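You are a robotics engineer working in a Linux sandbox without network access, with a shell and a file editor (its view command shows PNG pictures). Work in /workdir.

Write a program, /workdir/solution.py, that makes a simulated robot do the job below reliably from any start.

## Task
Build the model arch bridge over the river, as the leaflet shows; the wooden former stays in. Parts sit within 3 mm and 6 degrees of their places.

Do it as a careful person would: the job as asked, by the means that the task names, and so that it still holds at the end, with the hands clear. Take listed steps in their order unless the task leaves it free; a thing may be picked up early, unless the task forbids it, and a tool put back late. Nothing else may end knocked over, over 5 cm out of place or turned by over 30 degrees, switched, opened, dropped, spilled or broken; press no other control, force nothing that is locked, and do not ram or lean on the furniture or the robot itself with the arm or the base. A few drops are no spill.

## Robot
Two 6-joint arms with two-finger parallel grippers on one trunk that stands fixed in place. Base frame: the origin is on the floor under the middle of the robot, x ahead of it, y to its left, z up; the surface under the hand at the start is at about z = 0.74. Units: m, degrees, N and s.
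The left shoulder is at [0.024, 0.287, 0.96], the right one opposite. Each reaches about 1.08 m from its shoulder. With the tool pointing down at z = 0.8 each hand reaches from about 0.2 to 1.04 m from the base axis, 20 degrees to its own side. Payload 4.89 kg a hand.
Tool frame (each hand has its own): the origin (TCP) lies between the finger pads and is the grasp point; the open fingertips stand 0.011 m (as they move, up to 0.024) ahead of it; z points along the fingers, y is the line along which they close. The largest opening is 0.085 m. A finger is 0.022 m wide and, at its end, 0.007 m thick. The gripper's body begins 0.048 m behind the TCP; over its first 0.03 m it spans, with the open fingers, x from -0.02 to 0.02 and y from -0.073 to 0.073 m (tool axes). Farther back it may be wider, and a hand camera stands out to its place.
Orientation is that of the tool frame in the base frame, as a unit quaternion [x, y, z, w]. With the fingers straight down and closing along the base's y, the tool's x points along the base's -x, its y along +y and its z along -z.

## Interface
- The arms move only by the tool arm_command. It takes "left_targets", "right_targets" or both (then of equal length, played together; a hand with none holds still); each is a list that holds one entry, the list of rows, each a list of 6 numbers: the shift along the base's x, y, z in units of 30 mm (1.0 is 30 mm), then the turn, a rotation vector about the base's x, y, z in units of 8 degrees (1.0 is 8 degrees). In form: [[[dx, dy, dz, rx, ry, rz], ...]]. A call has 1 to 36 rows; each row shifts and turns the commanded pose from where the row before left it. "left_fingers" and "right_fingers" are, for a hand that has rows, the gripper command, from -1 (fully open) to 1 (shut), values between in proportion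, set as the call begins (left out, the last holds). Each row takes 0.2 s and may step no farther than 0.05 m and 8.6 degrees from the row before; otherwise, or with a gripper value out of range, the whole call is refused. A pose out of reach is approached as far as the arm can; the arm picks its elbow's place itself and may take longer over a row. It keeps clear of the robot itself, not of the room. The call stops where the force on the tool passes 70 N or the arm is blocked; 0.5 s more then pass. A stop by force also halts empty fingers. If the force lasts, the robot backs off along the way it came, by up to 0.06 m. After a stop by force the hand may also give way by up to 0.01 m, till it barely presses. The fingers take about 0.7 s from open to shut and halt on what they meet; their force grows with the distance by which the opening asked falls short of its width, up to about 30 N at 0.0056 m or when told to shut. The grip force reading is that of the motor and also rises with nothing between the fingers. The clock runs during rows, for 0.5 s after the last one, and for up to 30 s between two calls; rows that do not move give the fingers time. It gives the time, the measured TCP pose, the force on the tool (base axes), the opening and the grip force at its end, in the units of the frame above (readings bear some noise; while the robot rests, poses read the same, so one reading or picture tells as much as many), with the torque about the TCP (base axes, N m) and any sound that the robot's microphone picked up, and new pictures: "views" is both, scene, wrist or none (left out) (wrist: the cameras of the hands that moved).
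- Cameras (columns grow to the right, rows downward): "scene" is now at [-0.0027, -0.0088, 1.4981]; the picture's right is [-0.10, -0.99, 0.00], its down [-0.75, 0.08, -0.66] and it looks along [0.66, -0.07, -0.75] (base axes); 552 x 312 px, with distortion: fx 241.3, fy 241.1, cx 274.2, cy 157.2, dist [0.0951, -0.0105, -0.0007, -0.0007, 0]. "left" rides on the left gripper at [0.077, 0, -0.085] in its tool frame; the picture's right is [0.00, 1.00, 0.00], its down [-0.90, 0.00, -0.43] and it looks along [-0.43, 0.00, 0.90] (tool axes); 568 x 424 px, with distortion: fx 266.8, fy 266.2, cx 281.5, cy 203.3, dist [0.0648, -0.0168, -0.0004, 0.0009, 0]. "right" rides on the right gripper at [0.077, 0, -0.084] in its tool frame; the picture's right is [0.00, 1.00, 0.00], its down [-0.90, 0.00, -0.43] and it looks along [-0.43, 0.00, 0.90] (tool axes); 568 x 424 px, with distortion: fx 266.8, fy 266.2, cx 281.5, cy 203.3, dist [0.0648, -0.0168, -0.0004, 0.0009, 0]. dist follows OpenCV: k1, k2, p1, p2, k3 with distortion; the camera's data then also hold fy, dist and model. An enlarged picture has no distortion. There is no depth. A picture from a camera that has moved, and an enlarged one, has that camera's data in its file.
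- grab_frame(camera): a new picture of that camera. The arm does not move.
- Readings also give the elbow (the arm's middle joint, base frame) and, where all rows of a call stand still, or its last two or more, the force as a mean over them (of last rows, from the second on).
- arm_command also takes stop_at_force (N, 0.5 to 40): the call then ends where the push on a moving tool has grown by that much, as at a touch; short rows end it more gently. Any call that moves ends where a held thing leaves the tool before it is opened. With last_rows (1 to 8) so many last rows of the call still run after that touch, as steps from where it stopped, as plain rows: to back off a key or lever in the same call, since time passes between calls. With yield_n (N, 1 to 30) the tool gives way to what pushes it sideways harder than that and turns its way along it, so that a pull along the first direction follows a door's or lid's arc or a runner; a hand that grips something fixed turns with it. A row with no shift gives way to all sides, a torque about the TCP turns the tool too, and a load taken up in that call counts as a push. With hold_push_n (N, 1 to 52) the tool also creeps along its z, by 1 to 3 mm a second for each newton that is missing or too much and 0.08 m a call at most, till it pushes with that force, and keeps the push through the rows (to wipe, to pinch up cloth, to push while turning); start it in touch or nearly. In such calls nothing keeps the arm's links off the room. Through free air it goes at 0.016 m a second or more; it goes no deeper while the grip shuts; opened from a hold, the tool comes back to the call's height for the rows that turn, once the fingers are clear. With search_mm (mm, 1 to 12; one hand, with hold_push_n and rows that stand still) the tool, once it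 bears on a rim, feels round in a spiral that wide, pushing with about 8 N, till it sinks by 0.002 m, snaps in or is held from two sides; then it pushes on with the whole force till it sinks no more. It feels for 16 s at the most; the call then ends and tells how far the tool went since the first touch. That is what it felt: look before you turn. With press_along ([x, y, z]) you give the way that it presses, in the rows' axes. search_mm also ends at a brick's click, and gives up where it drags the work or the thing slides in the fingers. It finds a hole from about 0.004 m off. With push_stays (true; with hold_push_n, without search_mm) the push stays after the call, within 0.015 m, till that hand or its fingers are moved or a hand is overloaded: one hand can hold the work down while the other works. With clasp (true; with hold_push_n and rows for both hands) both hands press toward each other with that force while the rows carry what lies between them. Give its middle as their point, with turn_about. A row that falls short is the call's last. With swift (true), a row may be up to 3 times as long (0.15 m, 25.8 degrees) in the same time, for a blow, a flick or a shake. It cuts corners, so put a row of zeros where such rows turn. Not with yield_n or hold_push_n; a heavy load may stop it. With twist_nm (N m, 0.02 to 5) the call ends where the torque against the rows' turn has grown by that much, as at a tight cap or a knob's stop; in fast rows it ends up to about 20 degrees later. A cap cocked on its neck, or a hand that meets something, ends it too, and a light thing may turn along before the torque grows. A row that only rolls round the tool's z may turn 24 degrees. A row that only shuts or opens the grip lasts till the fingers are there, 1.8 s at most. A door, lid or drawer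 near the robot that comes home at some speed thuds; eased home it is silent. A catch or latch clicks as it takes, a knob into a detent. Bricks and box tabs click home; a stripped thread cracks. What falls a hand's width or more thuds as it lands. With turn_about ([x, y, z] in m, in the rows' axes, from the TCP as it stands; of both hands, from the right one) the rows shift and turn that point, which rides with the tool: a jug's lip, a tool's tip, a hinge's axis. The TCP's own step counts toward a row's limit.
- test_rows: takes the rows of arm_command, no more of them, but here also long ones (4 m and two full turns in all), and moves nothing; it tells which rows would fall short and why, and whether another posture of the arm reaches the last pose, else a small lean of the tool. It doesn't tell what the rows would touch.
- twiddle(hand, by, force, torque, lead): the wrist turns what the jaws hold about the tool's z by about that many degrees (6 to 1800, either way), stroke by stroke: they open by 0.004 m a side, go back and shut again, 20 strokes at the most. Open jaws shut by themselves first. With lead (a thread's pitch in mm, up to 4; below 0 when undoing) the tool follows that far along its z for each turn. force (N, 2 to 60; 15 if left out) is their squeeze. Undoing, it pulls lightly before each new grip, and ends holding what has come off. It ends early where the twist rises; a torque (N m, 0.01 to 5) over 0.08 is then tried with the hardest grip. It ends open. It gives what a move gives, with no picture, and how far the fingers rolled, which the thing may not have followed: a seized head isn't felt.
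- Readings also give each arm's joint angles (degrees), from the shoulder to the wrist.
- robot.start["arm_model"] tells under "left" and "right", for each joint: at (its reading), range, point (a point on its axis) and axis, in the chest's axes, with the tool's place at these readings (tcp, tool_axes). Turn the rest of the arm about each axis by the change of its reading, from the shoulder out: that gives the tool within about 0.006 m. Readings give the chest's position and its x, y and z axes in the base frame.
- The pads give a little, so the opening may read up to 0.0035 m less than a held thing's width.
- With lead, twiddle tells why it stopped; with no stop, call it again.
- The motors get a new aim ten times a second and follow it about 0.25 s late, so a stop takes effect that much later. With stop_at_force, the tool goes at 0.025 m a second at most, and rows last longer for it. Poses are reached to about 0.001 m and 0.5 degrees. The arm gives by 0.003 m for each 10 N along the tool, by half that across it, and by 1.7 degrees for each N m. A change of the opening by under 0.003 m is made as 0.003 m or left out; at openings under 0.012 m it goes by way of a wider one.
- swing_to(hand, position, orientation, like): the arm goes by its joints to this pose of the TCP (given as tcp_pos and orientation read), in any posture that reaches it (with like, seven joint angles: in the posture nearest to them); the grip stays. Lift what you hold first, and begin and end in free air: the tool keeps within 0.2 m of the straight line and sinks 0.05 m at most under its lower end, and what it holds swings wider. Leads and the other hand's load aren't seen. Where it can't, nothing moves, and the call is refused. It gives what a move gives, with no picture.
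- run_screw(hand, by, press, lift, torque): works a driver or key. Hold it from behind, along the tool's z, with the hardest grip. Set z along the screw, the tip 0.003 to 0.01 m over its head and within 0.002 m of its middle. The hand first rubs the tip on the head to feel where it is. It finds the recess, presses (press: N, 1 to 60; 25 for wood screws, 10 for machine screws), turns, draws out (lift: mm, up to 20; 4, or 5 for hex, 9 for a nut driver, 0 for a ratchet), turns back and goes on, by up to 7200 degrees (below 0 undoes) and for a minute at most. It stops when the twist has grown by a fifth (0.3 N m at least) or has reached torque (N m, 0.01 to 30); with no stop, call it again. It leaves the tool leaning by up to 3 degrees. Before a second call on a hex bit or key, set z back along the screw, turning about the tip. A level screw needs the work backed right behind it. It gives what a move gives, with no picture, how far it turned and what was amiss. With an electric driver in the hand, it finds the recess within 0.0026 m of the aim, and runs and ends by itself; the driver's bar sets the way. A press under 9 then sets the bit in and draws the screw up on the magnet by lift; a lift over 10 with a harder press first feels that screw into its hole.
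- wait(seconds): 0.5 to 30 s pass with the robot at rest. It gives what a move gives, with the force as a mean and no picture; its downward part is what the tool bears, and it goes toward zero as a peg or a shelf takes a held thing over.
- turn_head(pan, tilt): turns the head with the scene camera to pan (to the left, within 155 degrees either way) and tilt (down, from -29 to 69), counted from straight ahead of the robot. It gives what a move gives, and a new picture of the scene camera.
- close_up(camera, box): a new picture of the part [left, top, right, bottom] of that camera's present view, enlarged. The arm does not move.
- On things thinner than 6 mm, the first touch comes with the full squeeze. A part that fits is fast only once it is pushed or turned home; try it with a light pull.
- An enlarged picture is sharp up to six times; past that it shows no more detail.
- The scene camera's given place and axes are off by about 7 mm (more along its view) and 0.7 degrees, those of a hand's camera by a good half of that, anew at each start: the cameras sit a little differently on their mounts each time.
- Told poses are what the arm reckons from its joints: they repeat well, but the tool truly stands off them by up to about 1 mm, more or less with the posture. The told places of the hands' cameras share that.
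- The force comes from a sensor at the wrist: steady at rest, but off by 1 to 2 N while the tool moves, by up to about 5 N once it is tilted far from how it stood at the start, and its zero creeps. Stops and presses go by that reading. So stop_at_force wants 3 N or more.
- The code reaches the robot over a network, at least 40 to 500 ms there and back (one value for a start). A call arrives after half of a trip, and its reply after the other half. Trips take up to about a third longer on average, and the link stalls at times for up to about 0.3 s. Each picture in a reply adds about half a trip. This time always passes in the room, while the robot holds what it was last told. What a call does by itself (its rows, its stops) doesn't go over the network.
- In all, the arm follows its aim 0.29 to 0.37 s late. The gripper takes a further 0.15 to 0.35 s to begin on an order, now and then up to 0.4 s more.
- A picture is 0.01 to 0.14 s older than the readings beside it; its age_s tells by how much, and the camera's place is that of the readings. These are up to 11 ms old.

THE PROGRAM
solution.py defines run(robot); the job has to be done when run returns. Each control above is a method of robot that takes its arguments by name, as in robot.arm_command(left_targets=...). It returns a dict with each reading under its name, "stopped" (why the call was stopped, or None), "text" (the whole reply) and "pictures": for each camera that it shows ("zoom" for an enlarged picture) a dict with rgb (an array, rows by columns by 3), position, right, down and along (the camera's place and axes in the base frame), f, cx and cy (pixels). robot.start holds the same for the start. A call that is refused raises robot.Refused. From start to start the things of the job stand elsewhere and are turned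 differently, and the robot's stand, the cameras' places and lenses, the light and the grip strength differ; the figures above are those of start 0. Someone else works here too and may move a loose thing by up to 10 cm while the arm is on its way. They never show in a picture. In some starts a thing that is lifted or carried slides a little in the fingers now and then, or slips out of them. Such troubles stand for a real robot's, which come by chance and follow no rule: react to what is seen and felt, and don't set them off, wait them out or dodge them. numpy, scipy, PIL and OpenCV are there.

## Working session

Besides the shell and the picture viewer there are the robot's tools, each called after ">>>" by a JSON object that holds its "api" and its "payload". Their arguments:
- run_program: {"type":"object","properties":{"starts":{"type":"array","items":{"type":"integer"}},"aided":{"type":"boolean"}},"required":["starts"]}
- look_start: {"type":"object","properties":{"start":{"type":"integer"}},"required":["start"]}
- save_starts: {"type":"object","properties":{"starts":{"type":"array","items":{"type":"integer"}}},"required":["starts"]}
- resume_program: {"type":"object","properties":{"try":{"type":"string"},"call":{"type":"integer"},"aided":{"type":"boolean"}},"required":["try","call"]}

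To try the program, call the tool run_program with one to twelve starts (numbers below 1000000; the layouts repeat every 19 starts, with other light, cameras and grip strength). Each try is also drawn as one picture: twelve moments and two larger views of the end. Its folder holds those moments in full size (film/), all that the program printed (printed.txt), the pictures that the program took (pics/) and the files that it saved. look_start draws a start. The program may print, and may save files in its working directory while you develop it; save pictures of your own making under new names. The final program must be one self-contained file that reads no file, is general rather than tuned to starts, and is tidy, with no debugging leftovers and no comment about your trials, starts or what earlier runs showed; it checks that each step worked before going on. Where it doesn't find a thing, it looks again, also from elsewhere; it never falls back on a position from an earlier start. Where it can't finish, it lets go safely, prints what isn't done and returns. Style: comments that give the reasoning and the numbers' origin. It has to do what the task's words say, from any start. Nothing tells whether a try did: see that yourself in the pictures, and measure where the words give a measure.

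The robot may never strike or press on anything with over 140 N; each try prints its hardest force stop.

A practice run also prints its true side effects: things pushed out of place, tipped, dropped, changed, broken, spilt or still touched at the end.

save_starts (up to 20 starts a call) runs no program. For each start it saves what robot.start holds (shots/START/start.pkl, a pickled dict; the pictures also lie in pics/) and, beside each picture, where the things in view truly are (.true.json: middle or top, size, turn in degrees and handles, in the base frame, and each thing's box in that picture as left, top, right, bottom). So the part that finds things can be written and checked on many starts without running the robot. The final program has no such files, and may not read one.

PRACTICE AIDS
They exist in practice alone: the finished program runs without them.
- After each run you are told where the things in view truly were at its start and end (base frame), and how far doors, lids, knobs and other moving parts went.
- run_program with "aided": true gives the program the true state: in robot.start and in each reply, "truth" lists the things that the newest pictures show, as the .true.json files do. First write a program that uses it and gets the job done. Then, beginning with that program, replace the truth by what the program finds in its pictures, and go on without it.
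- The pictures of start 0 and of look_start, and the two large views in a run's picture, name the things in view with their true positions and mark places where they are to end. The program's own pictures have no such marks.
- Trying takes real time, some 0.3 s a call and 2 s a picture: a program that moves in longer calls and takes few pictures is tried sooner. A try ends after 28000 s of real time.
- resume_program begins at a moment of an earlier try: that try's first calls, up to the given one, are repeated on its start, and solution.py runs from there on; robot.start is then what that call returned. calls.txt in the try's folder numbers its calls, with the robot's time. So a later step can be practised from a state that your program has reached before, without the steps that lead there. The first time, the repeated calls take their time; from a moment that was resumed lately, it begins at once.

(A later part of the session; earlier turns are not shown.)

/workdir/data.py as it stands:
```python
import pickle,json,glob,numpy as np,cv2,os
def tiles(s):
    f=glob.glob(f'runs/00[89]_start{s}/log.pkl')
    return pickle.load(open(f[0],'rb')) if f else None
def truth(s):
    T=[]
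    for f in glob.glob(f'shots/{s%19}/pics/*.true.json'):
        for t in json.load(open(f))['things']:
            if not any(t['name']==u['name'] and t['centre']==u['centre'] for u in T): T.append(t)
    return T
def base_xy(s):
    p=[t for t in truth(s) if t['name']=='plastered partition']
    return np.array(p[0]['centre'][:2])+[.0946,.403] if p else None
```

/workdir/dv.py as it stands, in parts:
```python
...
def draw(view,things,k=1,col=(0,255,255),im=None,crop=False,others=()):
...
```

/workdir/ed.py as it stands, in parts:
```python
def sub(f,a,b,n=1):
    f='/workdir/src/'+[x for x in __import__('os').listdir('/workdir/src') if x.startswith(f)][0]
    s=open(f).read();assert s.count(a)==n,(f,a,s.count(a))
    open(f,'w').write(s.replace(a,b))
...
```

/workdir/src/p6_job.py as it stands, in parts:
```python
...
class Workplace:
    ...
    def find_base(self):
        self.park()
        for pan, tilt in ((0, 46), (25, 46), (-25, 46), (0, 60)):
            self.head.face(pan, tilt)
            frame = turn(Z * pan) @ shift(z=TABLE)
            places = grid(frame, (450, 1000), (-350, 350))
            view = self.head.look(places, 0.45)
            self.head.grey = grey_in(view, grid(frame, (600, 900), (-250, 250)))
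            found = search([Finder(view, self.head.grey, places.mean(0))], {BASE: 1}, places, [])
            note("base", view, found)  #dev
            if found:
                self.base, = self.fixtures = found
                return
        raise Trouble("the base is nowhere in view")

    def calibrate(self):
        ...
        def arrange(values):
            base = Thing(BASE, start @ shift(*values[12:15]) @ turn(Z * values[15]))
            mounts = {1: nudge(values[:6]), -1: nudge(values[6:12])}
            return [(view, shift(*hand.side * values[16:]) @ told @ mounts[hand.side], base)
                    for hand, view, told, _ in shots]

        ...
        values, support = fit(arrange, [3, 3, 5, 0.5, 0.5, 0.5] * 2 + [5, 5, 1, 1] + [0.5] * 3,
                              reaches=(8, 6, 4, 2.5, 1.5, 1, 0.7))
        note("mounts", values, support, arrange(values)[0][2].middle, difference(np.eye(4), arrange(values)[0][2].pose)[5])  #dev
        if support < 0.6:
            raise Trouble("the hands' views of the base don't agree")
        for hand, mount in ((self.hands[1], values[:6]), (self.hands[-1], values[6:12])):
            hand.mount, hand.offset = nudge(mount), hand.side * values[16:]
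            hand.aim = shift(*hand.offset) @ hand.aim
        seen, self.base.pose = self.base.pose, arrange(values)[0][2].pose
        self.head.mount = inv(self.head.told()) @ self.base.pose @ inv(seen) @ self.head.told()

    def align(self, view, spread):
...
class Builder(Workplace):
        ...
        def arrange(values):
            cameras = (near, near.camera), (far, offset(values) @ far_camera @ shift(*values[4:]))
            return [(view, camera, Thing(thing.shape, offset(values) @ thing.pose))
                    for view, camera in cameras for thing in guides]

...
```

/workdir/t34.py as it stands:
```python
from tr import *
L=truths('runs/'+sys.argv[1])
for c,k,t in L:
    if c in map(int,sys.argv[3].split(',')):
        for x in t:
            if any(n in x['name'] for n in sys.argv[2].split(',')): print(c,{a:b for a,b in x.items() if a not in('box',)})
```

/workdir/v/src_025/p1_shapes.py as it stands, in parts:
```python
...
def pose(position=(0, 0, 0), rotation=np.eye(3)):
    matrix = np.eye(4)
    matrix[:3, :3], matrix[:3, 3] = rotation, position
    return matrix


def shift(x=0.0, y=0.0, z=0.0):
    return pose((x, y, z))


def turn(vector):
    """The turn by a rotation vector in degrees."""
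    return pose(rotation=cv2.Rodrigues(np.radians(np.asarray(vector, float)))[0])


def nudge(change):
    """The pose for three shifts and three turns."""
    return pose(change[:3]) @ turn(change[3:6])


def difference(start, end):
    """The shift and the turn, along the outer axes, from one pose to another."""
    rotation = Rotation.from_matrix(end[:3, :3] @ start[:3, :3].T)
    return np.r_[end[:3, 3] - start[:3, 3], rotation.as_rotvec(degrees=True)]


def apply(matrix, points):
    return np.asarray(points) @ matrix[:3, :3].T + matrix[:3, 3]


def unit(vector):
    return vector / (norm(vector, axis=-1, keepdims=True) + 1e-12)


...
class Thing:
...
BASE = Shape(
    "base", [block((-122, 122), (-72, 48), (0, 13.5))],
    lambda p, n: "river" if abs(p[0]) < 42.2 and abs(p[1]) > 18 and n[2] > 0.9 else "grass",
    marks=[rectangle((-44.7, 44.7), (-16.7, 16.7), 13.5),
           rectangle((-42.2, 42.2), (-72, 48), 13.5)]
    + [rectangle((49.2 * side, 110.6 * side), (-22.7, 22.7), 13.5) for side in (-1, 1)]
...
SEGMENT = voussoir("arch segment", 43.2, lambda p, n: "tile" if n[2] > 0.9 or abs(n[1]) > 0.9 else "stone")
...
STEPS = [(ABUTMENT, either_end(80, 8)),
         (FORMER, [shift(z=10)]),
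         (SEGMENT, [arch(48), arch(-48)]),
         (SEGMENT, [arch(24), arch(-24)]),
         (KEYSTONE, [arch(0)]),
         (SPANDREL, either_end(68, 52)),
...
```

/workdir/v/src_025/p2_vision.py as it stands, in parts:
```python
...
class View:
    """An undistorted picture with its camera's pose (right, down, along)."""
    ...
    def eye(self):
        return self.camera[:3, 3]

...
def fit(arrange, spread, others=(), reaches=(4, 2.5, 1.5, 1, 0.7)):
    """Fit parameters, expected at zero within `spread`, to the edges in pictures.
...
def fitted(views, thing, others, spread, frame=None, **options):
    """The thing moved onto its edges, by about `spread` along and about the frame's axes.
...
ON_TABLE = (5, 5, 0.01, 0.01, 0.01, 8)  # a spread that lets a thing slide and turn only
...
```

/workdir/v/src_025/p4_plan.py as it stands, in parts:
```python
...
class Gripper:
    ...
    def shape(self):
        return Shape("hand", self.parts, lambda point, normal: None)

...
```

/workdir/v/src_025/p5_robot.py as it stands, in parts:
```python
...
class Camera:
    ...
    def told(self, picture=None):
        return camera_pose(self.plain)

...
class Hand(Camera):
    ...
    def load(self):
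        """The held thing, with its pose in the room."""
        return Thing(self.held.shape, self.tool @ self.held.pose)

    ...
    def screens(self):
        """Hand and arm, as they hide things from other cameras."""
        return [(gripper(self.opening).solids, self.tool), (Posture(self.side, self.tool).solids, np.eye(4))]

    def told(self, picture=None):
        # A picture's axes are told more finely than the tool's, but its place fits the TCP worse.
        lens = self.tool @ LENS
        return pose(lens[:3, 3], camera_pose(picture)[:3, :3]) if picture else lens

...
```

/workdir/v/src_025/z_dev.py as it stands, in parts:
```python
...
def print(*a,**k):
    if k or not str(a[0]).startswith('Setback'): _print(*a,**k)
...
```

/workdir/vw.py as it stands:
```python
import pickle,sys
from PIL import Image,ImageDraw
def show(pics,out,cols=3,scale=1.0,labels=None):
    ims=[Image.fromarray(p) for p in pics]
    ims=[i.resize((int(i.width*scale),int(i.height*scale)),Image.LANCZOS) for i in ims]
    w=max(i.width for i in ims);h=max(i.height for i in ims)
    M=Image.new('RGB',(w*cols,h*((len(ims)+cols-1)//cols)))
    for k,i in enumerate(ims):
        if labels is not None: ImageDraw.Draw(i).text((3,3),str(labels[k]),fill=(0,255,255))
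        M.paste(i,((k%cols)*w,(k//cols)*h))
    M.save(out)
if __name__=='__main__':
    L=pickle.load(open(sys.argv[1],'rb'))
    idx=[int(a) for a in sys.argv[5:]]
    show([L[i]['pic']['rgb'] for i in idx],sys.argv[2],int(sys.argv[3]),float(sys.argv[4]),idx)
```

```bash
cd /workdir && cat ed.py && python3 - <<'E'
from ed import *
sub('p6','''        seen, self.base.pose = self.base.pose, arrange(values)[0][2].pose
        self.head.mount = inv(self.head.told()) @ self.base.pose @ inv(seen) @ self.head.told()
''','''        seen, self.base.pose = self.base.middle, arrange(values)[0][2].pose
        # At the base's distance the head's 0.7 degrees count twice as much as its 7 mm, so it is
        # turned to agree with the hands. Each later look at the base refines that.
        sights = unit(apply(inv(self.head.told()), np.array([seen, self.base.middle])))
        self.head.mount = turn(np.degrees(np.cross(*sights)))
''')
sub('p6','''            if found:
                self.base, = self.fixtures = found
                return
''','''            if found:
                self.base = fitted([view], found[0], [], ON_TABLE, reaches=(8, 5, 3, 2, 1))
                return
''')
E
grep -n "^def unit" -A4 src/p1_shapes.py; grep -n "^def turn" -A5 src/p1_shapes.py
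cat > t35.py <<'E'
import sys,glob,pickle,re
exec(''.join(l for f in sorted(glob.glob('src/p*.py')) for l in open(f) if not l.rstrip().endswith('#dev')))
np.set_printoptions(precision=1,suppress=True,linewidth=200)
for d in sorted(glob.glob('runs/'+sys.argv[1]+'*')):
    if not glob.glob(d+'/n*_survey.pkl'): continue
    p=pickle.load(open(d+'/n001_base.pkl','rb'));told=p['camera'];b=Thing(BASE,p['things'][0][1])
    v=View(p['rgb'],told,p['f'],p['centre'])
    yaw=lambda t:difference(np.eye(4),t.pose)[5]
    b2=fitted([v],b,[],ON_TABLE,reaches=(8,5,3,2,1))
    s=[pickle.load(open(f,'rb')) for f in sorted(glob.glob(d+'/n*_survey.pkl'))][-1]
    base=Thing(BASE,s['things'][0][1])
    m=turn(np.degrees(np.cross(*unit(apply(inv(told),np.array([b2.middle,base.middle]))))))
    V=View(s['rgb'],told@m,s['f'],s['centre']);o=[]
    for k in range(3):
        c=V.camera;val,sup=fit(lambda x:[(V,c@nudge(x),base)],[4,4,6,.4,.4,.4]);o+=[difference(told,V.camera),'%.2f'%sup]
    print(d[5:],'%.1f %.1f %.2f'%(yaw(b),yaw(b2),b2.score),difference(told,told@m)[3:],*o[:2],*o[4:])
E
python3 t35.py 02[0235]
```

```text
def sub(f,a,b,n=1):
    f='/workdir/src/'+[x for x in __import__('os').listdir('/workdir/src') if x.startswith(f)][0]
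    s=open(f).read();assert s.count(a)==n,(f,a,s.count(a))
    open(f,'w').write(s.replace(a,b))
def cut(f,a,b,new):
    "replace from the start of a up to the start of b"
    f='/workdir/src/'+[x for x in __import__('os').listdir('/workdir/src') if x.startswith(f)][0]
    s=open(f).read();assert s.count(a)==1,(a,s.count(a));i=s.index(a);j=s.index(b,i+1) if b else len(s)
    open(f,'w').write(s[:i]+new+s[j:])
59:def unit(vector):
60-    return vector / (norm(vector, axis=-1, keepdims=True) + 1e-12)
61-
62-
63-def angle_between(one, other):
39:def turn(vector):
40-    """The turn by a rotation vector in degrees."""
41-    return pose(rotation=cv2.Rodrigues(np.radians(np.asarray(vector, float)))[0])
42-
43-
44-def nudge(change):
020_start37 89.3 89.3 0.90 [0. 0. 0.] [-13.4  -1.6   9.9  -0.3  -0.2   0.4] 0.99 [-14.2  -1.7   9.6  -0.3  -0.2   0.4] 0.98
020_start38 90.6 90.6 0.68 [ 0.5 -0.2  0.5] [-19.3   0.2  10.3   0.9  -0.6   0.1] 0.98 [-22.1  -0.1   7.8   0.9  -0.8   0.1] 0.98
020_start39 90.0 90.0 0.97 [ 0.1 -0.6  0.1] [ 0.9 -1.8 -0.5  0.2 -0.6  0.2] 0.99 [ 0.9 -3.4 -0.3  0.2 -0.6  0.3] 0.99
020_start40 88.6 90.9 0.97 [ 0.1 -0.1  0. ] [-3.5  2.6 -3.1  0.5 -0.3 -0.6] 0.98 [-5.2  4.6 -4.6  0.4 -0.4 -0.6] 0.98
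022_start41 89.3 89.3 0.92 [0.2 0.2 0.2] [ 1.6  1.8 -7.  -0.2  0.   0.5] 0.98 [ 0.4  3.4 -8.6 -0.3 -0.1  0.4] 0.98
022_start42 89.9 89.9 0.97 [0.1 0.1 0.1] [-4.5  3.7 -5.  -0.3 -0.2  0.1] 0.99 [-6.3  7.3 -7.9 -0.4 -0.4 -0. ] 0.99
022_start43 89.6 89.6 0.96 [0.1 0.  0.1] [-9.1  2.2 -2.7 -0.1 -0.4  0.1] 0.98 [-11.7   4.2  -6.1  -0.2  -0.6   0. ] 0.98
022_start44 90.1 90.1 0.97 [ 0.  -0.1  0. ] [ 1.  -1.7 -4.3  0.2 -0.2 -0. ] 0.99 [ 0.4 -3.8 -5.5  0.3 -0.3  0.1] 0.99
022_start45 87.9 89.5 0.91 [-0.1  0.  -0.1] [-1.2 -0.3 -5.6 -0.4 -0.2  0.2] 0.92 [-2.6 -0.3 -7.9 -0.4 -0.4  0.3] 0.92
022_start46 90.2 90.2 0.96 [ 0.2 -0.5  0.1] [ 4.3 -1.3 -6.2  0.3 -0.6  0.1] 0.97 [ 4.2 -3.8 -7.6  0.4 -0.7  0.2] 0.97
022_start47 90.8 90.8 0.84 [-0.2  1.1 -0.2] [-13.7  -4.2  -1.    0.4   0.6  -0.5] 0.98 [-16.7  -8.2  -5.    0.6   0.3  -0.4] 0.98
022_start48 90.0 90.0 0.96 [ 0.3 -0.4  0.2] [-4.6 -1.  -1.3  0.3 -0.6  0.3] 0.98 [-6.1 -2.1 -3.1  0.3 -0.8  0.4] 0.98
023_start50 90.2 90.4 0.79 [ 0.5 -0.4  0.5] [-11.5  -1.1   2.3   0.6  -0.7   0.4] 0.98 [-13.5  -1.7  -0.2   0.7  -0.9   0.4] 0.99
023_start52 87.3 90.3 0.97 [-0.1  0.3 -0.2] [-13.2  -1.    4.1   0.   -0.   -0.2] 0.97 [-15.2  -2.7   2.1   0.1  -0.1  -0.2] 0.97
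023_start53 90.6 90.6 0.98 [-0.2  0.8 -0.2] [-8.6 -1.4  3.3  0.2  0.6 -0.5] 0.98 [-9.9 -2.8  1.9  0.3  0.5 -0.5] 0.98
023_start55 89.3 89.3 0.82 [0.3 0.2 0.3] [  5.2   3.4 -13.3  -0.2  -0.2   0.5] 0.98 [  3.2   5.6 -15.7  -0.3  -0.4   0.4] 0.98
023_start56 90.1 90.2 0.80 [0.1 0.5 0.1] [ 3.1  2.8 -8.2  0.2  0.3 -0.1] 0.98 [ 2.   4.4 -9.7  0.1  0.2 -0.1] 0.98
025_start49 89.0 90.2 0.56 [0.1 1.4 0.1] [-3.   0.1 -2.9  0.2  1.1  0.1] 0.95 [-4.4 -0.3 -4.7  0.3  1.   0.1] 0.96
025_start51 86.4 90.2 0.98 [-0.1 -0.1 -0.1] [-0.   1.1 -4.4 -0.  -0.3 -0.3] 0.99 [-0.9  2.1 -5.9 -0.1 -0.3 -0.3] 0.99
025_start54 89.7 89.8 0.67 [-0.1  0.9 -0.1] [-0.6  1.1 -8.6 -0.1  0.5 -0.1] 0.97 [ -2.5   1.9 -11.3  -0.2   0.3  -0.1] 0.97
025_start57 90.0 90.0 0.99 [ 0.6 -0.3  0.6] [-4.   2.5  0.8  0.6 -0.4  0.4] 0.98 [-4.8  4.7 -0.3  0.5 -0.5  0.3] 0.98
025_start58 90.0 90.0 0.98 [0.1 0.  0.1] [ 0.8  2.1 -7.1  0.1 -0.2 -0.1] 0.99 [-0.7  4.2 -9.1 -0.  -0.3 -0.1] 0.99
025_start59 89.8 89.8 0.87 [-0.2  1.  -0. ] [-13.1  -1.4  -4.2  -0.1   0.3   0. ] 0.98 [-17.   -2.1  -9.1  -0.1  -0.    0. ] 0.98
025_start60 90.9 90.9 0.80 [0.4 0.3 0.4] [  5.3   3.2 -13.4   0.7  -0.   -0.2] 0.98 [  3.6   5.7 -15.8   0.6  -0.2  -0.3] 0.98
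025_start61 88.9 88.9 0.68 [ 0.1 -1.1  0.1] [-6.8  1.9  0.  -0.2 -1.4  0.4] 0.98 [-8.2  3.3 -1.9 -0.2 -1.5  0.3] 0.98
```

```bash
cd /workdir && python3 t34.py 025_start51 segment 239,242,243,244,245,246,247 | cut -c1-220; cat ov.py; cat src/p4_plan.py | sed -n 150,460p
```

```text
239 {'name': 'brick arch segment', 'centre': [0.707, -0.021, 0.749], 'size': [0.031, 0.043, 0.018], 'yaw': -144.0, 'tilt': 0, 'foot_top_z': [0.74, 0.758]}
239 {'name': 'brick arch segment', 'centre': [0.806, -0.031, 0.797], 'size': [0.031, 0.043, 0.018], 'yaw': -90.0, 'tilt': 48, 'foot_top_z': [0.78, 0.815]}
239 {'name': 'brick arch segment', 'centre': [0.629, -0.17, 0.749], 'size': [0.031, 0.043, 0.018], 'yaw': -69.0, 'tilt': 0, 'foot_top_z': [0.74, 0.758]}
239 {'name': 'brick arch segment', 'centre': [0.807, -0.128, 0.797], 'size': [0.031, 0.043, 0.018], 'yaw': -90.0, 'tilt': 48, 'foot_top_z': [0.78, 0.815]}
242 {'name': 'brick arch segment', 'centre': [0.707, -0.021, 0.749], 'size': [0.031, 0.043, 0.018], 'yaw': -144.0, 'tilt': 0, 'foot_top_z': [0.74, 0.758]}
242 {'name': 'brick arch segment', 'centre': [0.806, -0.031, 0.797], 'size': [0.031, 0.043, 0.018], 'yaw': -90.0, 'tilt': 48, 'foot_top_z': [0.78, 0.815]}
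242 {'name': 'brick arch segment', 'centre': [0.629, -0.17, 0.749], 'size': [0.031, 0.043, 0.018], 'yaw': -69.0, 'tilt': 0, 'foot_top_z': [0.74, 0.758]}
242 {'name': 'brick arch segment', 'centre': [0.807, -0.128, 0.797], 'size': [0.031, 0.043, 0.018], 'yaw': -90.0, 'tilt': 48, 'foot_top_z': [0.78, 0.815]}
243 {'name': 'brick arch segment', 'centre': [0.707, -0.021, 0.749], 'size': [0.031, 0.043, 0.018], 'yaw': -144.0, 'tilt': 0, 'foot_top_z': [0.74, 0.758]}
243 {'name': 'brick arch segment', 'centre': [0.806, -0.031, 0.797], 'size': [0.031, 0.043, 0.018], 'yaw': -90.0, 'tilt': 48, 'foot_top_z': [0.78, 0.815]}
243 {'name': 'brick arch segment', 'centre': [0.803, -0.108, 0.855], 'size': [0.031, 0.043, 0.018], 'yaw': 94.0, 'tilt': 24, 'foot_top_z': [0.84, 0.87]}
243 {'name': 'brick arch segment', 'centre': [0.807, -0.128, 0.797], 'size': [0.031, 0.043, 0.018], 'yaw': -90.0, 'tilt': 48, 'foot_top_z': [0.78, 0.815]}
244 {'name': 'brick arch segment', 'centre': [0.707, -0.021, 0.749], 'size': [0.031, 0.043, 0.018], 'yaw': -144.0, 'tilt': 0, 'foot_top_z': [0.74, 0.758]}
244 {'name': 'brick arch segment', 'centre': [0.806, -0.031, 0.797], 'size': [0.031, 0.043, 0.018], 'yaw': -90.0, 'tilt': 48, 'foot_top_z': [0.78, 0.815]}
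244 {'name': 'brick arch segment', 'centre': [0.806, -0.107, 0.835], 'size': [0.031, 0.043, 0.018], 'yaw': 90.0, 'tilt': 24, 'foot_top_z': [0.821, 0.85]}
244 {'name': 'brick arch segment', 'centre': [0.807, -0.128, 0.797], 'size': [0.031, 0.043, 0.018], 'yaw': -90.0, 'tilt': 48, 'foot_top_z': [0.78, 0.815]}
245 {'name': 'brick arch segment', 'centre': [0.707, -0.021, 0.749], 'size': [0.031, 0.043, 0.018], 'yaw': -144.0, 'tilt': 0, 'foot_top_z': [0.74, 0.758]}
245 {'name': 'brick arch segment', 'centre': [0.806, -0.031, 0.797], 'size': [0.031, 0.043, 0.018], 'yaw': -90.0, 'tilt': 48, 'foot_top_z': [0.78, 0.815]}
245 {'name': 'brick arch segment', 'centre': [0.806, -0.107, 0.835], 'size': [0.031, 0.043, 0.018], 'yaw': 90.0, 'tilt': 24, 'foot_top_z': [0.821, 0.85]}
245 {'name': 'brick arch segment', 'centre': [0.807, -0.128, 0.797], 'size': [0.031, 0.043, 0.018], 'yaw': -90.0, 'tilt': 48, 'foot_top_z': [0.78, 0.815]}
246 {'name': 'brick arch segment', 'centre': [0.707, -0.021, 0.749], 'size': [0.031, 0.043, 0.018], 'yaw': -144.0, 'tilt': 0, 'foot_top_z': [0.74, 0.758]}
246 {'name': 'brick arch segment', 'centre': [0.806, -0.031, 0.797], 'size': [0.031, 0.043, 0.018], 'yaw': -90.0, 'tilt': 48, 'foot_top_z': [0.78, 0.815]}
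246 {'name': 'brick arch segment', 'centre': [0.806, -0.107, 0.835], 'size': [0.031, 0.043, 0.018], 'yaw': 90.0, 'tilt': 24, 'foot_top_z': [0.821, 0.85]}
246 {'name': 'brick arch segment', 'centre': [0.807, -0.128, 0.797], 'size': [0.031, 0.043, 0.018], 'yaw': -90.0, 'tilt': 48, 'foot_top_z': [0.78, 0.815]}
247 {'name': 'brick arch segment', 'centre': [0.707, -0.021, 0.749], 'size': [0.031, 0.043, 0.018], 'yaw': -144.0, 'tilt': 0, 'foot_top_z': [0.74, 0.758]}
247 {'name': 'brick arch segment', 'centre': [0.806, -0.031, 0.797], 'size': [0.031, 0.043, 0.018], 'yaw': -90.0, 'tilt': 48, 'foot_top_z': [0.78, 0.815]}
247 {'name': 'brick arch segment', 'centre': [0.806, -0.107, 0.813], 'size': [0.031, 0.043, 0.018], 'yaw': 90.0, 'tilt': 24, 'foot_top_z': [0.798, 0.828]}
247 {'name': 'brick arch segment', 'centre': [0.807, -0.128, 0.797], 'size': [0.031, 0.043, 0.018], 'yaw': -90.0, 'tilt': 48, 'foot_top_z': [0.779, 0.815]}
# ov.py run out cols scale n...   overlays of noted views
from dv import *
import sys
SH={s.name:s for s in list(KIT)+[BASE,STAND,RACK,LEAFLET]}
def load(run,n):
    f=glob.glob(f'/workdir/runs/{run}*/n{int(n):03d}_*.pkl')[0];d=pickle.load(open(f,'rb'))
    return View(d['rgb'],d['camera'],d['f'],d['centre'],d['screens']),[Thing(SH[a],b) for a,b in d['things']],os.path.basename(f)[:-4]
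if __name__=='__main__':
    ims=[];lab=[]
    for n in sys.argv[5:]:
        r,n=n.split(':') if ':' in n else (sys.argv[1],n)
        v,T,l=load(r,n);v.rgb=255*(v.rgb/255)**.8;ims.append(draw(v,T,1) if T else v.rgb.astype(np.uint8));lab.append(l)
    show(ims,sys.argv[2],int(sys.argv[3]),float(sys.argv[4]),lab)
    cost: float = 0.0


@dataclass(order=True)
class Move:
    """One carry. The fingers come in at `opening` and leave at `release`."""
    cost: float
    side: int = field(compare=False)
    thing: Thing = field(compare=False)
    grasp: Grasp = field(compare=False)
    opening: float = field(compare=False)
    goal: np.ndarray = field(compare=False)
    put: np.ndarray = field(compare=False)
    release: float = field(compare=False)


def alike(shape, place):
    """The poses in which a shape looks as it does at `place`."""
    count = shape.alike or 24
    return [place @ turn(Z * 360 * k / count) for k in range(count)]


def lean_cost(tool):
    """A tilted tool costs, and so does a camera that sees the table at a slant."""
    tilt, slant = (angle_between(-tool[..., 2, :3], axis) for axis in (Z, LENS[:3, 2]))
    return np.where(tilt < 61, (tilt / 20) ** 2 + ((slant - 40).clip(0) / 10) ** 2, np.inf)


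def raised(tool, height):
    """The tool drawn upward along the faces of its pads."""
    return shift(*height * unit(Z - tool[2, 1] * tool[:3, 1])) @ tool


def bulges(shape, width):
    """Whether a grip is on a tree's crown, which can pop out of the fingers like a pip."""
    return shape is TREE and width > 20


def cover(thing, tool, width):
    """The share of the last 22 mm of the worse pad that would bear on the thing."""
    pad = block(np.linspace(-9, 9, 5), [width / 2 - 2.5], fingertip(width) - np.linspace(1, 21, 9))
    local = inv(thing.pose) @ tool
    return min(np.mean(outside(thing.shape.solids, apply(local, pad * (1, side, 1))) < 0) for side in (1, -1))


def grasps(thing, table):
    """The ways to pinch a thing as it lies."""
    shape, found = thing.shape, []
    for place in [thing.pose] if shape.alike else alike(shape, thing.pose)[:12]:
        for rank, (axis, width, points) in enumerate(shape.grips):
            closing = place[:3, :3] @ axis
            if abs(closing[2]) > (0.6 if shape.alike else 0.72):
                continue
            shorts = (0, 3) if bulges(shape, width) else (0, 3, 7)  # shallower grips
            # The pads right a thin thing that they meet askew by up to 3 mm.
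            rolls = [0] + [roll for roll in (8, -8, 16, -16) if shape.alike and width * np.radians(abs(roll)) < 3.2]
            for way, tilt, point in itertools.product((closing, -closing), TILTS, points):
                pointing = turn(way * tilt)[:3, :3] @ unit(closing * closing[2] - Z)
                # The pads reach 11 mm past the point, or as far as leaves 2.5 mm to the table.
                spot = pose(apply(place, point), np.c_[np.cross(way, pointing), way, pointing])
                for roll, short in itertools.product(rolls, shorts):
                    back = shift(z=11 - fingertip(width))
                    square, tool = spot @ back, spot @ turn(X * roll) @ back
                    lift = shift(z=max(0, table + 2.5 - gripper(width).lowest(tool)))
                    square, tool = (lift @ each @ shift(z=-short) for each in (square, tool))
                    share = cover(thing, square, width)
                    if share > 0.15:
                        cost = (10 * rank + 1.5 * ((points.index(point) + 1) // 2) + abs(roll) + short ** 2 / 7
                                + 10 * max(0, 0.4 - share) + lean_cost(tool) + 15 * abs(closing[2]) * (not shape.alike))
                        found.append(Grasp(tool, inv(square) @ thing.pose, width, float(cost)))
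    return found


def finger_room(side, tool, width, points, lift):
    """(cost, opening) for going down to a tool pose or up from it; None if it's too tight."""
    postures = [Posture(side, each) for each in (tool, raised(tool, lift))]
    stretch, spin = np.max([(posture.stretch, abs(posture.spin)) for posture in postures], axis=0)
    # Some of the arm's range is kept for corrections.
    if stretch > STRETCH - 2 or spin > SPIN_LIMIT - 4 or room_at(side, tool, width, points) < 1.2:
        return None
    options = []
    for extra, cost in ((14, 0), (9, 1.5), (6, 4)):
        room = min(room_at(side, raised(tool, height), width + extra, points) for height in (0, 14, 30, lift))
        if room > 1.5:
            options.append((cost + 2.5 * max(0, 7 - room), width + extra))
        if room > 7:
            break
    # Making up for a part that has turned by 2.5 degrees takes 14 mm more of the arm's reach.
    stretched = (max(0, stretch - 780) / 9) ** 2
    return (min(options)[0] + stretched, min(options)[1]) if options else None


def lift_over(thing, grasp):
    """How far over a grasp the fingers stand 12 mm clear of the thing's top."""
    return max(30, thing.corners[:, 2].max() + 12 - gripper(grasp.width).lowest(grasp.tool))


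def pick_room(thing, others):
    """A function that gives finger_room for a side and a grasp of the thing."""
    points, own = cloud_of(others, thing.middle), thing.cloud

    @functools.lru_cache(None)
    def room(side, grasp):
        if grasp.tool is None:
            return 0, grasp.width
        if Posture(side, grasp.tool).possible and gripper(grasp.width + 9).room(grasp.tool, own) > 2:
            return finger_room(side, grasp.tool, grasp.width, points, lift_over(thing, grasp))
        return None

    return room


def moves(thing, options, goals, others, table, sides):
    """The carries that take a thing to a goal by one of the grasps, the cheapest first.

    goals are (cost, pose) and sides are (cost, side).
    """
    places = [(cost, goal, place) for cost, goal in goals for place in alike(thing.shape, goal)]
    if not places or not options:
        return
    puts = np.array([place for *_, place in places]) @ inv([grasp.grip for grasp in options])[:, None]
    costs = (lean_cost(puts) + np.where(abs(puts[..., 2, 1]) < 0.3, 0, np.inf)
             + np.add.outer([grasp.cost for grasp in options], [cost for cost, *_ in places]))
    costs = costs[..., None] + [cost for cost, _ in sides]
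    order = np.argsort(costs, axis=None)[:np.isfinite(costs).sum()]
    room_to_pick, ready = pick_room(thing, others), []
    clouds = functools.lru_cache(None)(lambda *point: cloud_of(others, point))

    @functools.lru_cache(None)
    def room_to_put(side, width, point, put):
        put = np.reshape(put, (4, 4))
        room = gripper(width).lowest(put) > table + 2 and finger_room(side, put, width, clouds(*point), HOVER + 25)
        if not room:
            return None
        blind = screened(point + 12 * Z[None], (put @ LENS)[:3, 3] + HOVER * Z, others)[0]
        return room[0] + 6 * blind, room[1]  # the hand's camera should see the seat

    for which, where, hand in zip(*np.unravel_index(order, costs.shape)):
        cost, grasp, put = costs[which, where, hand], options[which], puts[which, where]
        goal, side = places[where][1], sides[hand][1]
        while ready and ready[0].cost <= cost:
            yield heapq.heappop(ready)
        pick = room_to_pick(side, grasp)
        leave = pick and room_to_put(side, grasp.width, tuple(goal[:3, 3]), tuple(put.round(3).flat))
        if leave:
            heapq.heappush(ready, Move(cost + pick[0] + leave[0], side, thing, grasp, pick[1], goal, put, leave[1]))
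    yield from sorted(ready)


@functools.lru_cache(None)
def turns_needed(shape):
    """For each rest, how many carries it takes one hand to stand the shape up.

    A carry turns it about the line between the pads, by 104 degrees at the most.
    """
    downs = [-rest[2, :3] for rest in rests(shape)]
    turns = [0] + [np.inf] * (len(downs) - 1)
    for _, (i, one), (j, other) in itertools.product(range(4), enumerate(downs), enumerate(downs)):
        if angle_between(one, other) < 104 and any(
                abs(axis @ one) < 0.6 and abs(axis @ other) < 0.25 for axis, *_ in shape.grips):
            turns[i] = min(turns[i], turns[j] + 1)
    return turns


def landing(thing, rest):
    """How to set a thing down for a rest. What is over 90 degrees is left to its weight."""
    now, then = thing.pose[2, :3], rest[2, :3]
    short = np.clip(angle_between(now, then) - 90, 0, 14) if thing.shape.alike else 0
    place = rest @ turn(short * unit(np.cross(now, then)))
    return shift(z=-apply(place, thing.shape.corners)[:, 2].min()) @ place


def handovers(thing, others, table, meeting):
    """The ways for one hand to pick a thing up and pass it to the other, the cheapest first.

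    Gives (side, grasp, opening, the thing's pose as they meet, the other hand's grasp).
    """
    takes = [grasp for grasp in grasps(Thing(thing.shape, shift(z=table)), table) if grasp.cost < 8]
    room_to_pick, points = pick_room(thing, others), cloud_of(others)
    pairs = [(give, take) for give in grasps(thing, table) for take in takes
             if 75 < angle_between(give.grip[2, :3], take.grip[2, :3]) < 125]
    for give, take in sorted(pairs, key=lambda pair: pair[0].cost + pair[1].cost):
        for side in (1, -1) if thing.middle[1] > 0 else (-1, 1):
            pick = room_to_pick(side, give)
            if not pick or gripper(take.width + 20).room(
                    inv(take.grip), apply(inv(give.grip), gripper(give.width + 20).shape.cloud)) < 20:
                continue
            # Each hand comes down from its own side.
            one, other = give.grip[2, :3], take.grip[2, :3]
            across, up = side * unit(other - one), -unit(one + other)
            place = pose(rotation=np.array([np.cross(across, up), across, up]))
            corners = apply(place, thing.shape.corners)
            place = shift(*meeting - np.r_[corners.mean(0)[:2], corners[:, 2].min()]) @ place
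            for height in (60, 90, 130):
                there = shift(z=height) @ place
                if all(room_at(hand, there @ inv(grasp.grip) @ shift(z=-back), grasp.width + 20, points) > 20
                       and gripper(grasp.width + 20).lowest(there @ inv(grasp.grip)) > table + 20
                       for hand, grasp in ((side, give), (-side, take)) for back in (0, 80)) and not any(
                           overlap(Thing(thing.shape, shift(z=-25) @ there), other) for other in others):
                    yield side, give, pick[1], there, take
                    break


def drags(thing, others, table):
    """The ways to slide a thing under the shut fingertips to where it can be picked up.

    Gives (cost, side, the tool as it touches, the slide, the thing's pose after it).
    """
    tops = apply(thing.pose, thing.shape.spots[thing.shape.normals @ thing.pose[2, :3] > 0.93])
    if not len(tops):
        return
    floor, points, tools = max(table, thing.corners[:, 2].min()), cloud_of(others), []
    flat = settled(thing, floor)  # a thing that leans slips off its prop
    options = [grasp for grasp in grasps(flat, table) if grasp.cost < 12]
    for tilt, heading in itertools.product((0, 15, 30, -15, -30, 45, -45), range(0, 360, 30)):
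        tool = turn(Z * heading) @ turn(Y * (180 + tilt))
        tips = apply(tool, gripper(0).corners)
        tools.append(shift(*-tips[tips[:, 2] < tips[:, 2].min() + 0.1].mean(0)) @ tool)
    tools += [tool @ shift(x=x) for tool in tools[:12] for x in (-8, 8)]  # near a wall, a tip's edge will do
    beside = points[(floor + 3 < points[:, 2]) & (points[:, 2] < tops[:, 2].max() + 5)]

    def gap(slide):
        return outside(thing.shape.solids, apply(inv(flat.pose), beside - slide)).min(initial=8)

    lengthwise = unit(max(flat.pose[:2, 0], flat.pose[:2, 2], key=norm))
    for heading in range(0, 360, 30):
        way = turn(Z * heading)[:3, :2] @ lengthwise
        # Drawn from its middle, or from a point ahead of it, a thing doesn't turn.
        misses = [norm((tops - thing.middle - lead * way)[:, :2], axis=1) for lead in (0, 40, 80)]
        touches = [tops[miss.argmin()] for miss in misses if miss is misses[0] or miss.min() < 5]
        for length in (10, 20, 30, 45, 60, 80, 100):
            slide = way * length
            if gap(slide) < gap(0) - 1:
                break
            room = pick_room(Thing(thing.shape, shift(*slide) @ flat.pose), others)
            picks = ((grasp.cost, room(side, Grasp(shift(*slide) @ grasp.tool, grasp.grip, grasp.width)))
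                     for grasp in sorted(options, key=lambda grasp: grasp.cost) for side in (1, -1))
            pick = next((cost + free[0] for cost, free in picks if free), None)
            usable = ((side, shift(*touch) @ tool) for tool in tools for touch in touches for side in (1, -1) if all(
                room_at(side, shift(*touch + offset) @ tool, 0, points) > 4.5
                for offset in (0, 45 * Z, slide / 2, slide, slide + 45 * Z)))
            choice = pick is not None and next(usable, None)
            if choice:
                yield pick + length / 30, *choice, slide, shift(*slide) @ flat.pose


# -------------------------------------------------------------------- ways

def way_between(side, start, end, opening, things, table, held=None, rise=(0, 0), floor=0):
    """The lowest free way as a list of tool poses, or None.

    It goes straight up by rise[0] at least, then across, no lower than `floor`
    where the arm reaches that high, and straight down by rise[1] at least.
    `held` is a thing with its pose in the tool's frame.
    """
    points = cloud_of(things)
    hand = gripper(opening)

    def free(tool, margin):
        lowest = min(hand.lowest(tool), (apply(tool, held.corners)[:, 2].min() if held else np.inf))
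        near = points[points[:, 2] > lowest - margin]
        if lowest < table + margin or room_at(side, tool, opening, near) < margin:
            return False
        if held:
            local = apply(inv(tool @ held.pose), near)
            local = local[norm(local - held.shape.middle, axis=1) < held.shape.radius + margin]
            return outside(held.shape.solids, local).min(initial=margin) >= margin
        return True

    def lifted(tool, least, level):
        height = max(least, level - tool[2, 3])
        while height > 0 and not Posture(side, shift(z=height) @ tool).possible:
            height = max(0, height - 5)
        return shift(z=height) @ tool

    lowest = max(floor, min(start[2, 3] + rise[0], end[2, 3] + rise[1]))
    middle = (start[:3, 3] + end[:3, 3]) / 2
    detours = [None, *middle + block((-200, -100, 0, 100), (-200, -100, 0, 100, 200), [0])]
    costs = [0] + [50 + norm(detour - middle) / 2 for detour in detours[1:]]
    for base in (thing for thing in things if held and thing.shape is BASE):
        # What slips onto the model knocks parts out and is hard to get at, so each mm over it costs.
        detours += [end[:3, 3] + offset for offset in circle(0, 0, 0, 90, 8)]
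        costs += [50] * 8
        source, goal = (apply(tool, held.middle) for tool in (start, end))
        for number, detour in enumerate(detours):
            corner = goal if detour is None else detour + goal - end[:3, 3]
            track = np.vstack([spaced(source, corner, 10), spaced(corner, goal, 10)])
            costs[number] += 10 * over_base(apply(inv(base.pose), track), 25).sum()
    options = [(height + cost + 20 * halt, height, number, halt) for height in range(0, 201, 20)
               for number, cost in enumerate(costs) for halt in (False, True)[:1 + bool(number)]]
    for margin in (15, 8, 4):
        for _, height, number, halt in sorted(options):
            first, last = lifted(start, rise[0], lowest + height), lifted(end, rise[1], lowest + height)
            corners = [first, last]
            if number:
                # The hand turns at the detour's corner, or half on either side of it.
                spot = np.r_[detours[number][:2], lowest + height]
                halfway = between(side, first, last)
                turns = (first, last) if halt else (halfway[len(halfway) // 2],)
                corners[1:1] = [pose(spot, tool[:3, :3]) for tool in turns]
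            if all(free(tool, margin) for tool in corners) and all(
                    free(tool, margin) for a, b in zip(corners, corners[1:])
                    for tool in between(side, a, b, 20, 10)[::-1]):
                return corners + [end]
    return None
```

```bash
cd /workdir && cat dv.py | head -40; cat > t36.py <<'E'
from ov import *
v,T,l=load('025_start51',74);h,T2,_=load('025_start51',75)
print([t.shape.name for t in T])
seg=T[0];base=T[1]
seats=[base.pose@s for sh,ss in STEPS if sh is SEGMENT for s in ss]
s=min(seats,key=lambda s:norm(s[:3,3]-(805,-103,806)))
due=Thing(SEGMENT,shift(z=22)@s);print(due.middle,seg.middle)
tool=v.screens[0][1]
for V in ([v],[h],[v,h]):
    f=fitted(V,due,T[1:],(2,.8,2,.4,3,.4),tool);print(f.score,difference(due.pose,f.pose))
ims=[draw(x,[t],1) for x in (v,h) for t in (due,seg)]
show(ims,'v/o.png',2,1.0,['due','fit','due','fit'])
E
python3 t36.py
```

```text
import os;os.environ['OMP_NUM_THREADS']='1';os.environ['OPENBLAS_NUM_THREADS']='1'
import glob,time,pickle
exec(''.join(open(f).read() for f in sorted(glob.glob('/workdir/src/p*.py'))));note=lambda *a:None
from data import tiles,truth,base_xy
from vw import show
np.set_printoptions(precision=2,suppress=True,linewidth=170)
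KIND={'brick abutment':ABUTMENT,'curved brick spandrel':SPANDREL,'wooden arch former':FORMER,'brick arch segment':SEGMENT,'keystone':KEYSTONE,'road deck':DECK,'parapet wall':PARAPET,'model poplar tree':TREE}
def true_things(s):
    return [Thing(KIND[t['name']],shift(t['centre'][0]*1000,t['centre'][1]*1000,740)@turn(Z*t['yaw'])) for t in truth(s) if t['name'] in KIND]
BASES={1:(655.6,-30),3:(705.6,20),17:(705.6,120)}
def true_base(s):
    b=BASES[s] if s in BASES else base_xy(s)*1000
    return Thing(BASE,shift(*b,740)@turn(Z*90))
def as_view(p):
    C=np.c_[p['right'],p['down'],p['along']];u,_,vt=np.linalg.svd(C)
    rgb=p['rgb']
    if 'dist' in p:
        K=np.array([[p['f'],0,p['cx']],[0,p['fy'],p['cy']],[0,0,1]]);K2=K.copy();K2[1,1]=p['f']
        rgb=cv2.undistort(rgb,K,np.array(p['dist']),None,K2)
    return View(rgb,pose(np.array(p['position'])*1000,u@vt),p['f'],(p['cx'],p['cy']))
def scene_view(s): return stitched([as_view(e['pic']) for e in tiles(s)[1:]])
def draw(view,things,k=1,col=(0,255,255),im=None,crop=False,others=()):
    if im is None: im=cv2.resize(view.rgb.clip(0,255).astype(np.uint8),None,fx=k,fy=k,interpolation=cv2.INTER_CUBIC)
    U=[]
    for t in things:
        P=apply(t.pose,t.shape.edges[t.shape.showing(apply(inv(t.pose),view.eye)-t.shape.edges)]);P=P[view.sees(P,list(things)+list(others))]
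        u=((view.project(P)+.5)*k-.5).round().astype(int);U.append(u)
        for a in u:
            if k>=2: cv2.circle(im,tuple(a),1,col,-1)
            else: im[a[1],a[0]]=col
    if crop:
        U=np.vstack(U);a=(U.min(0)-20).clip(0);b=U.max(0)+20;im=im[a[1]:b[1],a[0]:b[0]]
    return im
def hand_view(e,mount=np.zeros(6)):
    v=as_view(e['pic']);v.told=v.camera.copy();v.told[:3,3]=e['p']*1000+e['R']@[76.8,0,-84.5];v.camera=v.told@nudge(mount);v.tool=pose(e['p']*1000,e['R']);return v
def log(r): return pickle.load(open(glob.glob(f'runs/{r}*/log.pkl')[0],'rb'))
LEAF={}
def fixtures(s):
    if not LEAF: LEAF.update(pickle.load(open('/workdir/leaf.pkl','rb')))
    B=true_base(s)
['arch segment', 'base', 'abutment', 'abutment', 'former', 'arch segment', 'arch segment']
[ 806.07 -107.07  836.01] [ 806.64 -116.22  834.35]
0.958904109589041 [ 0.52  0.27  1.25  1.1  -0.08  0.06]
0.8598130841121495 [-0.23 -1.76  0.1   2.75 -0.03  0.76]
0.5901639344262295 [ 0.72 -0.46 -0.21  0.43 -0.   -0.06]
```

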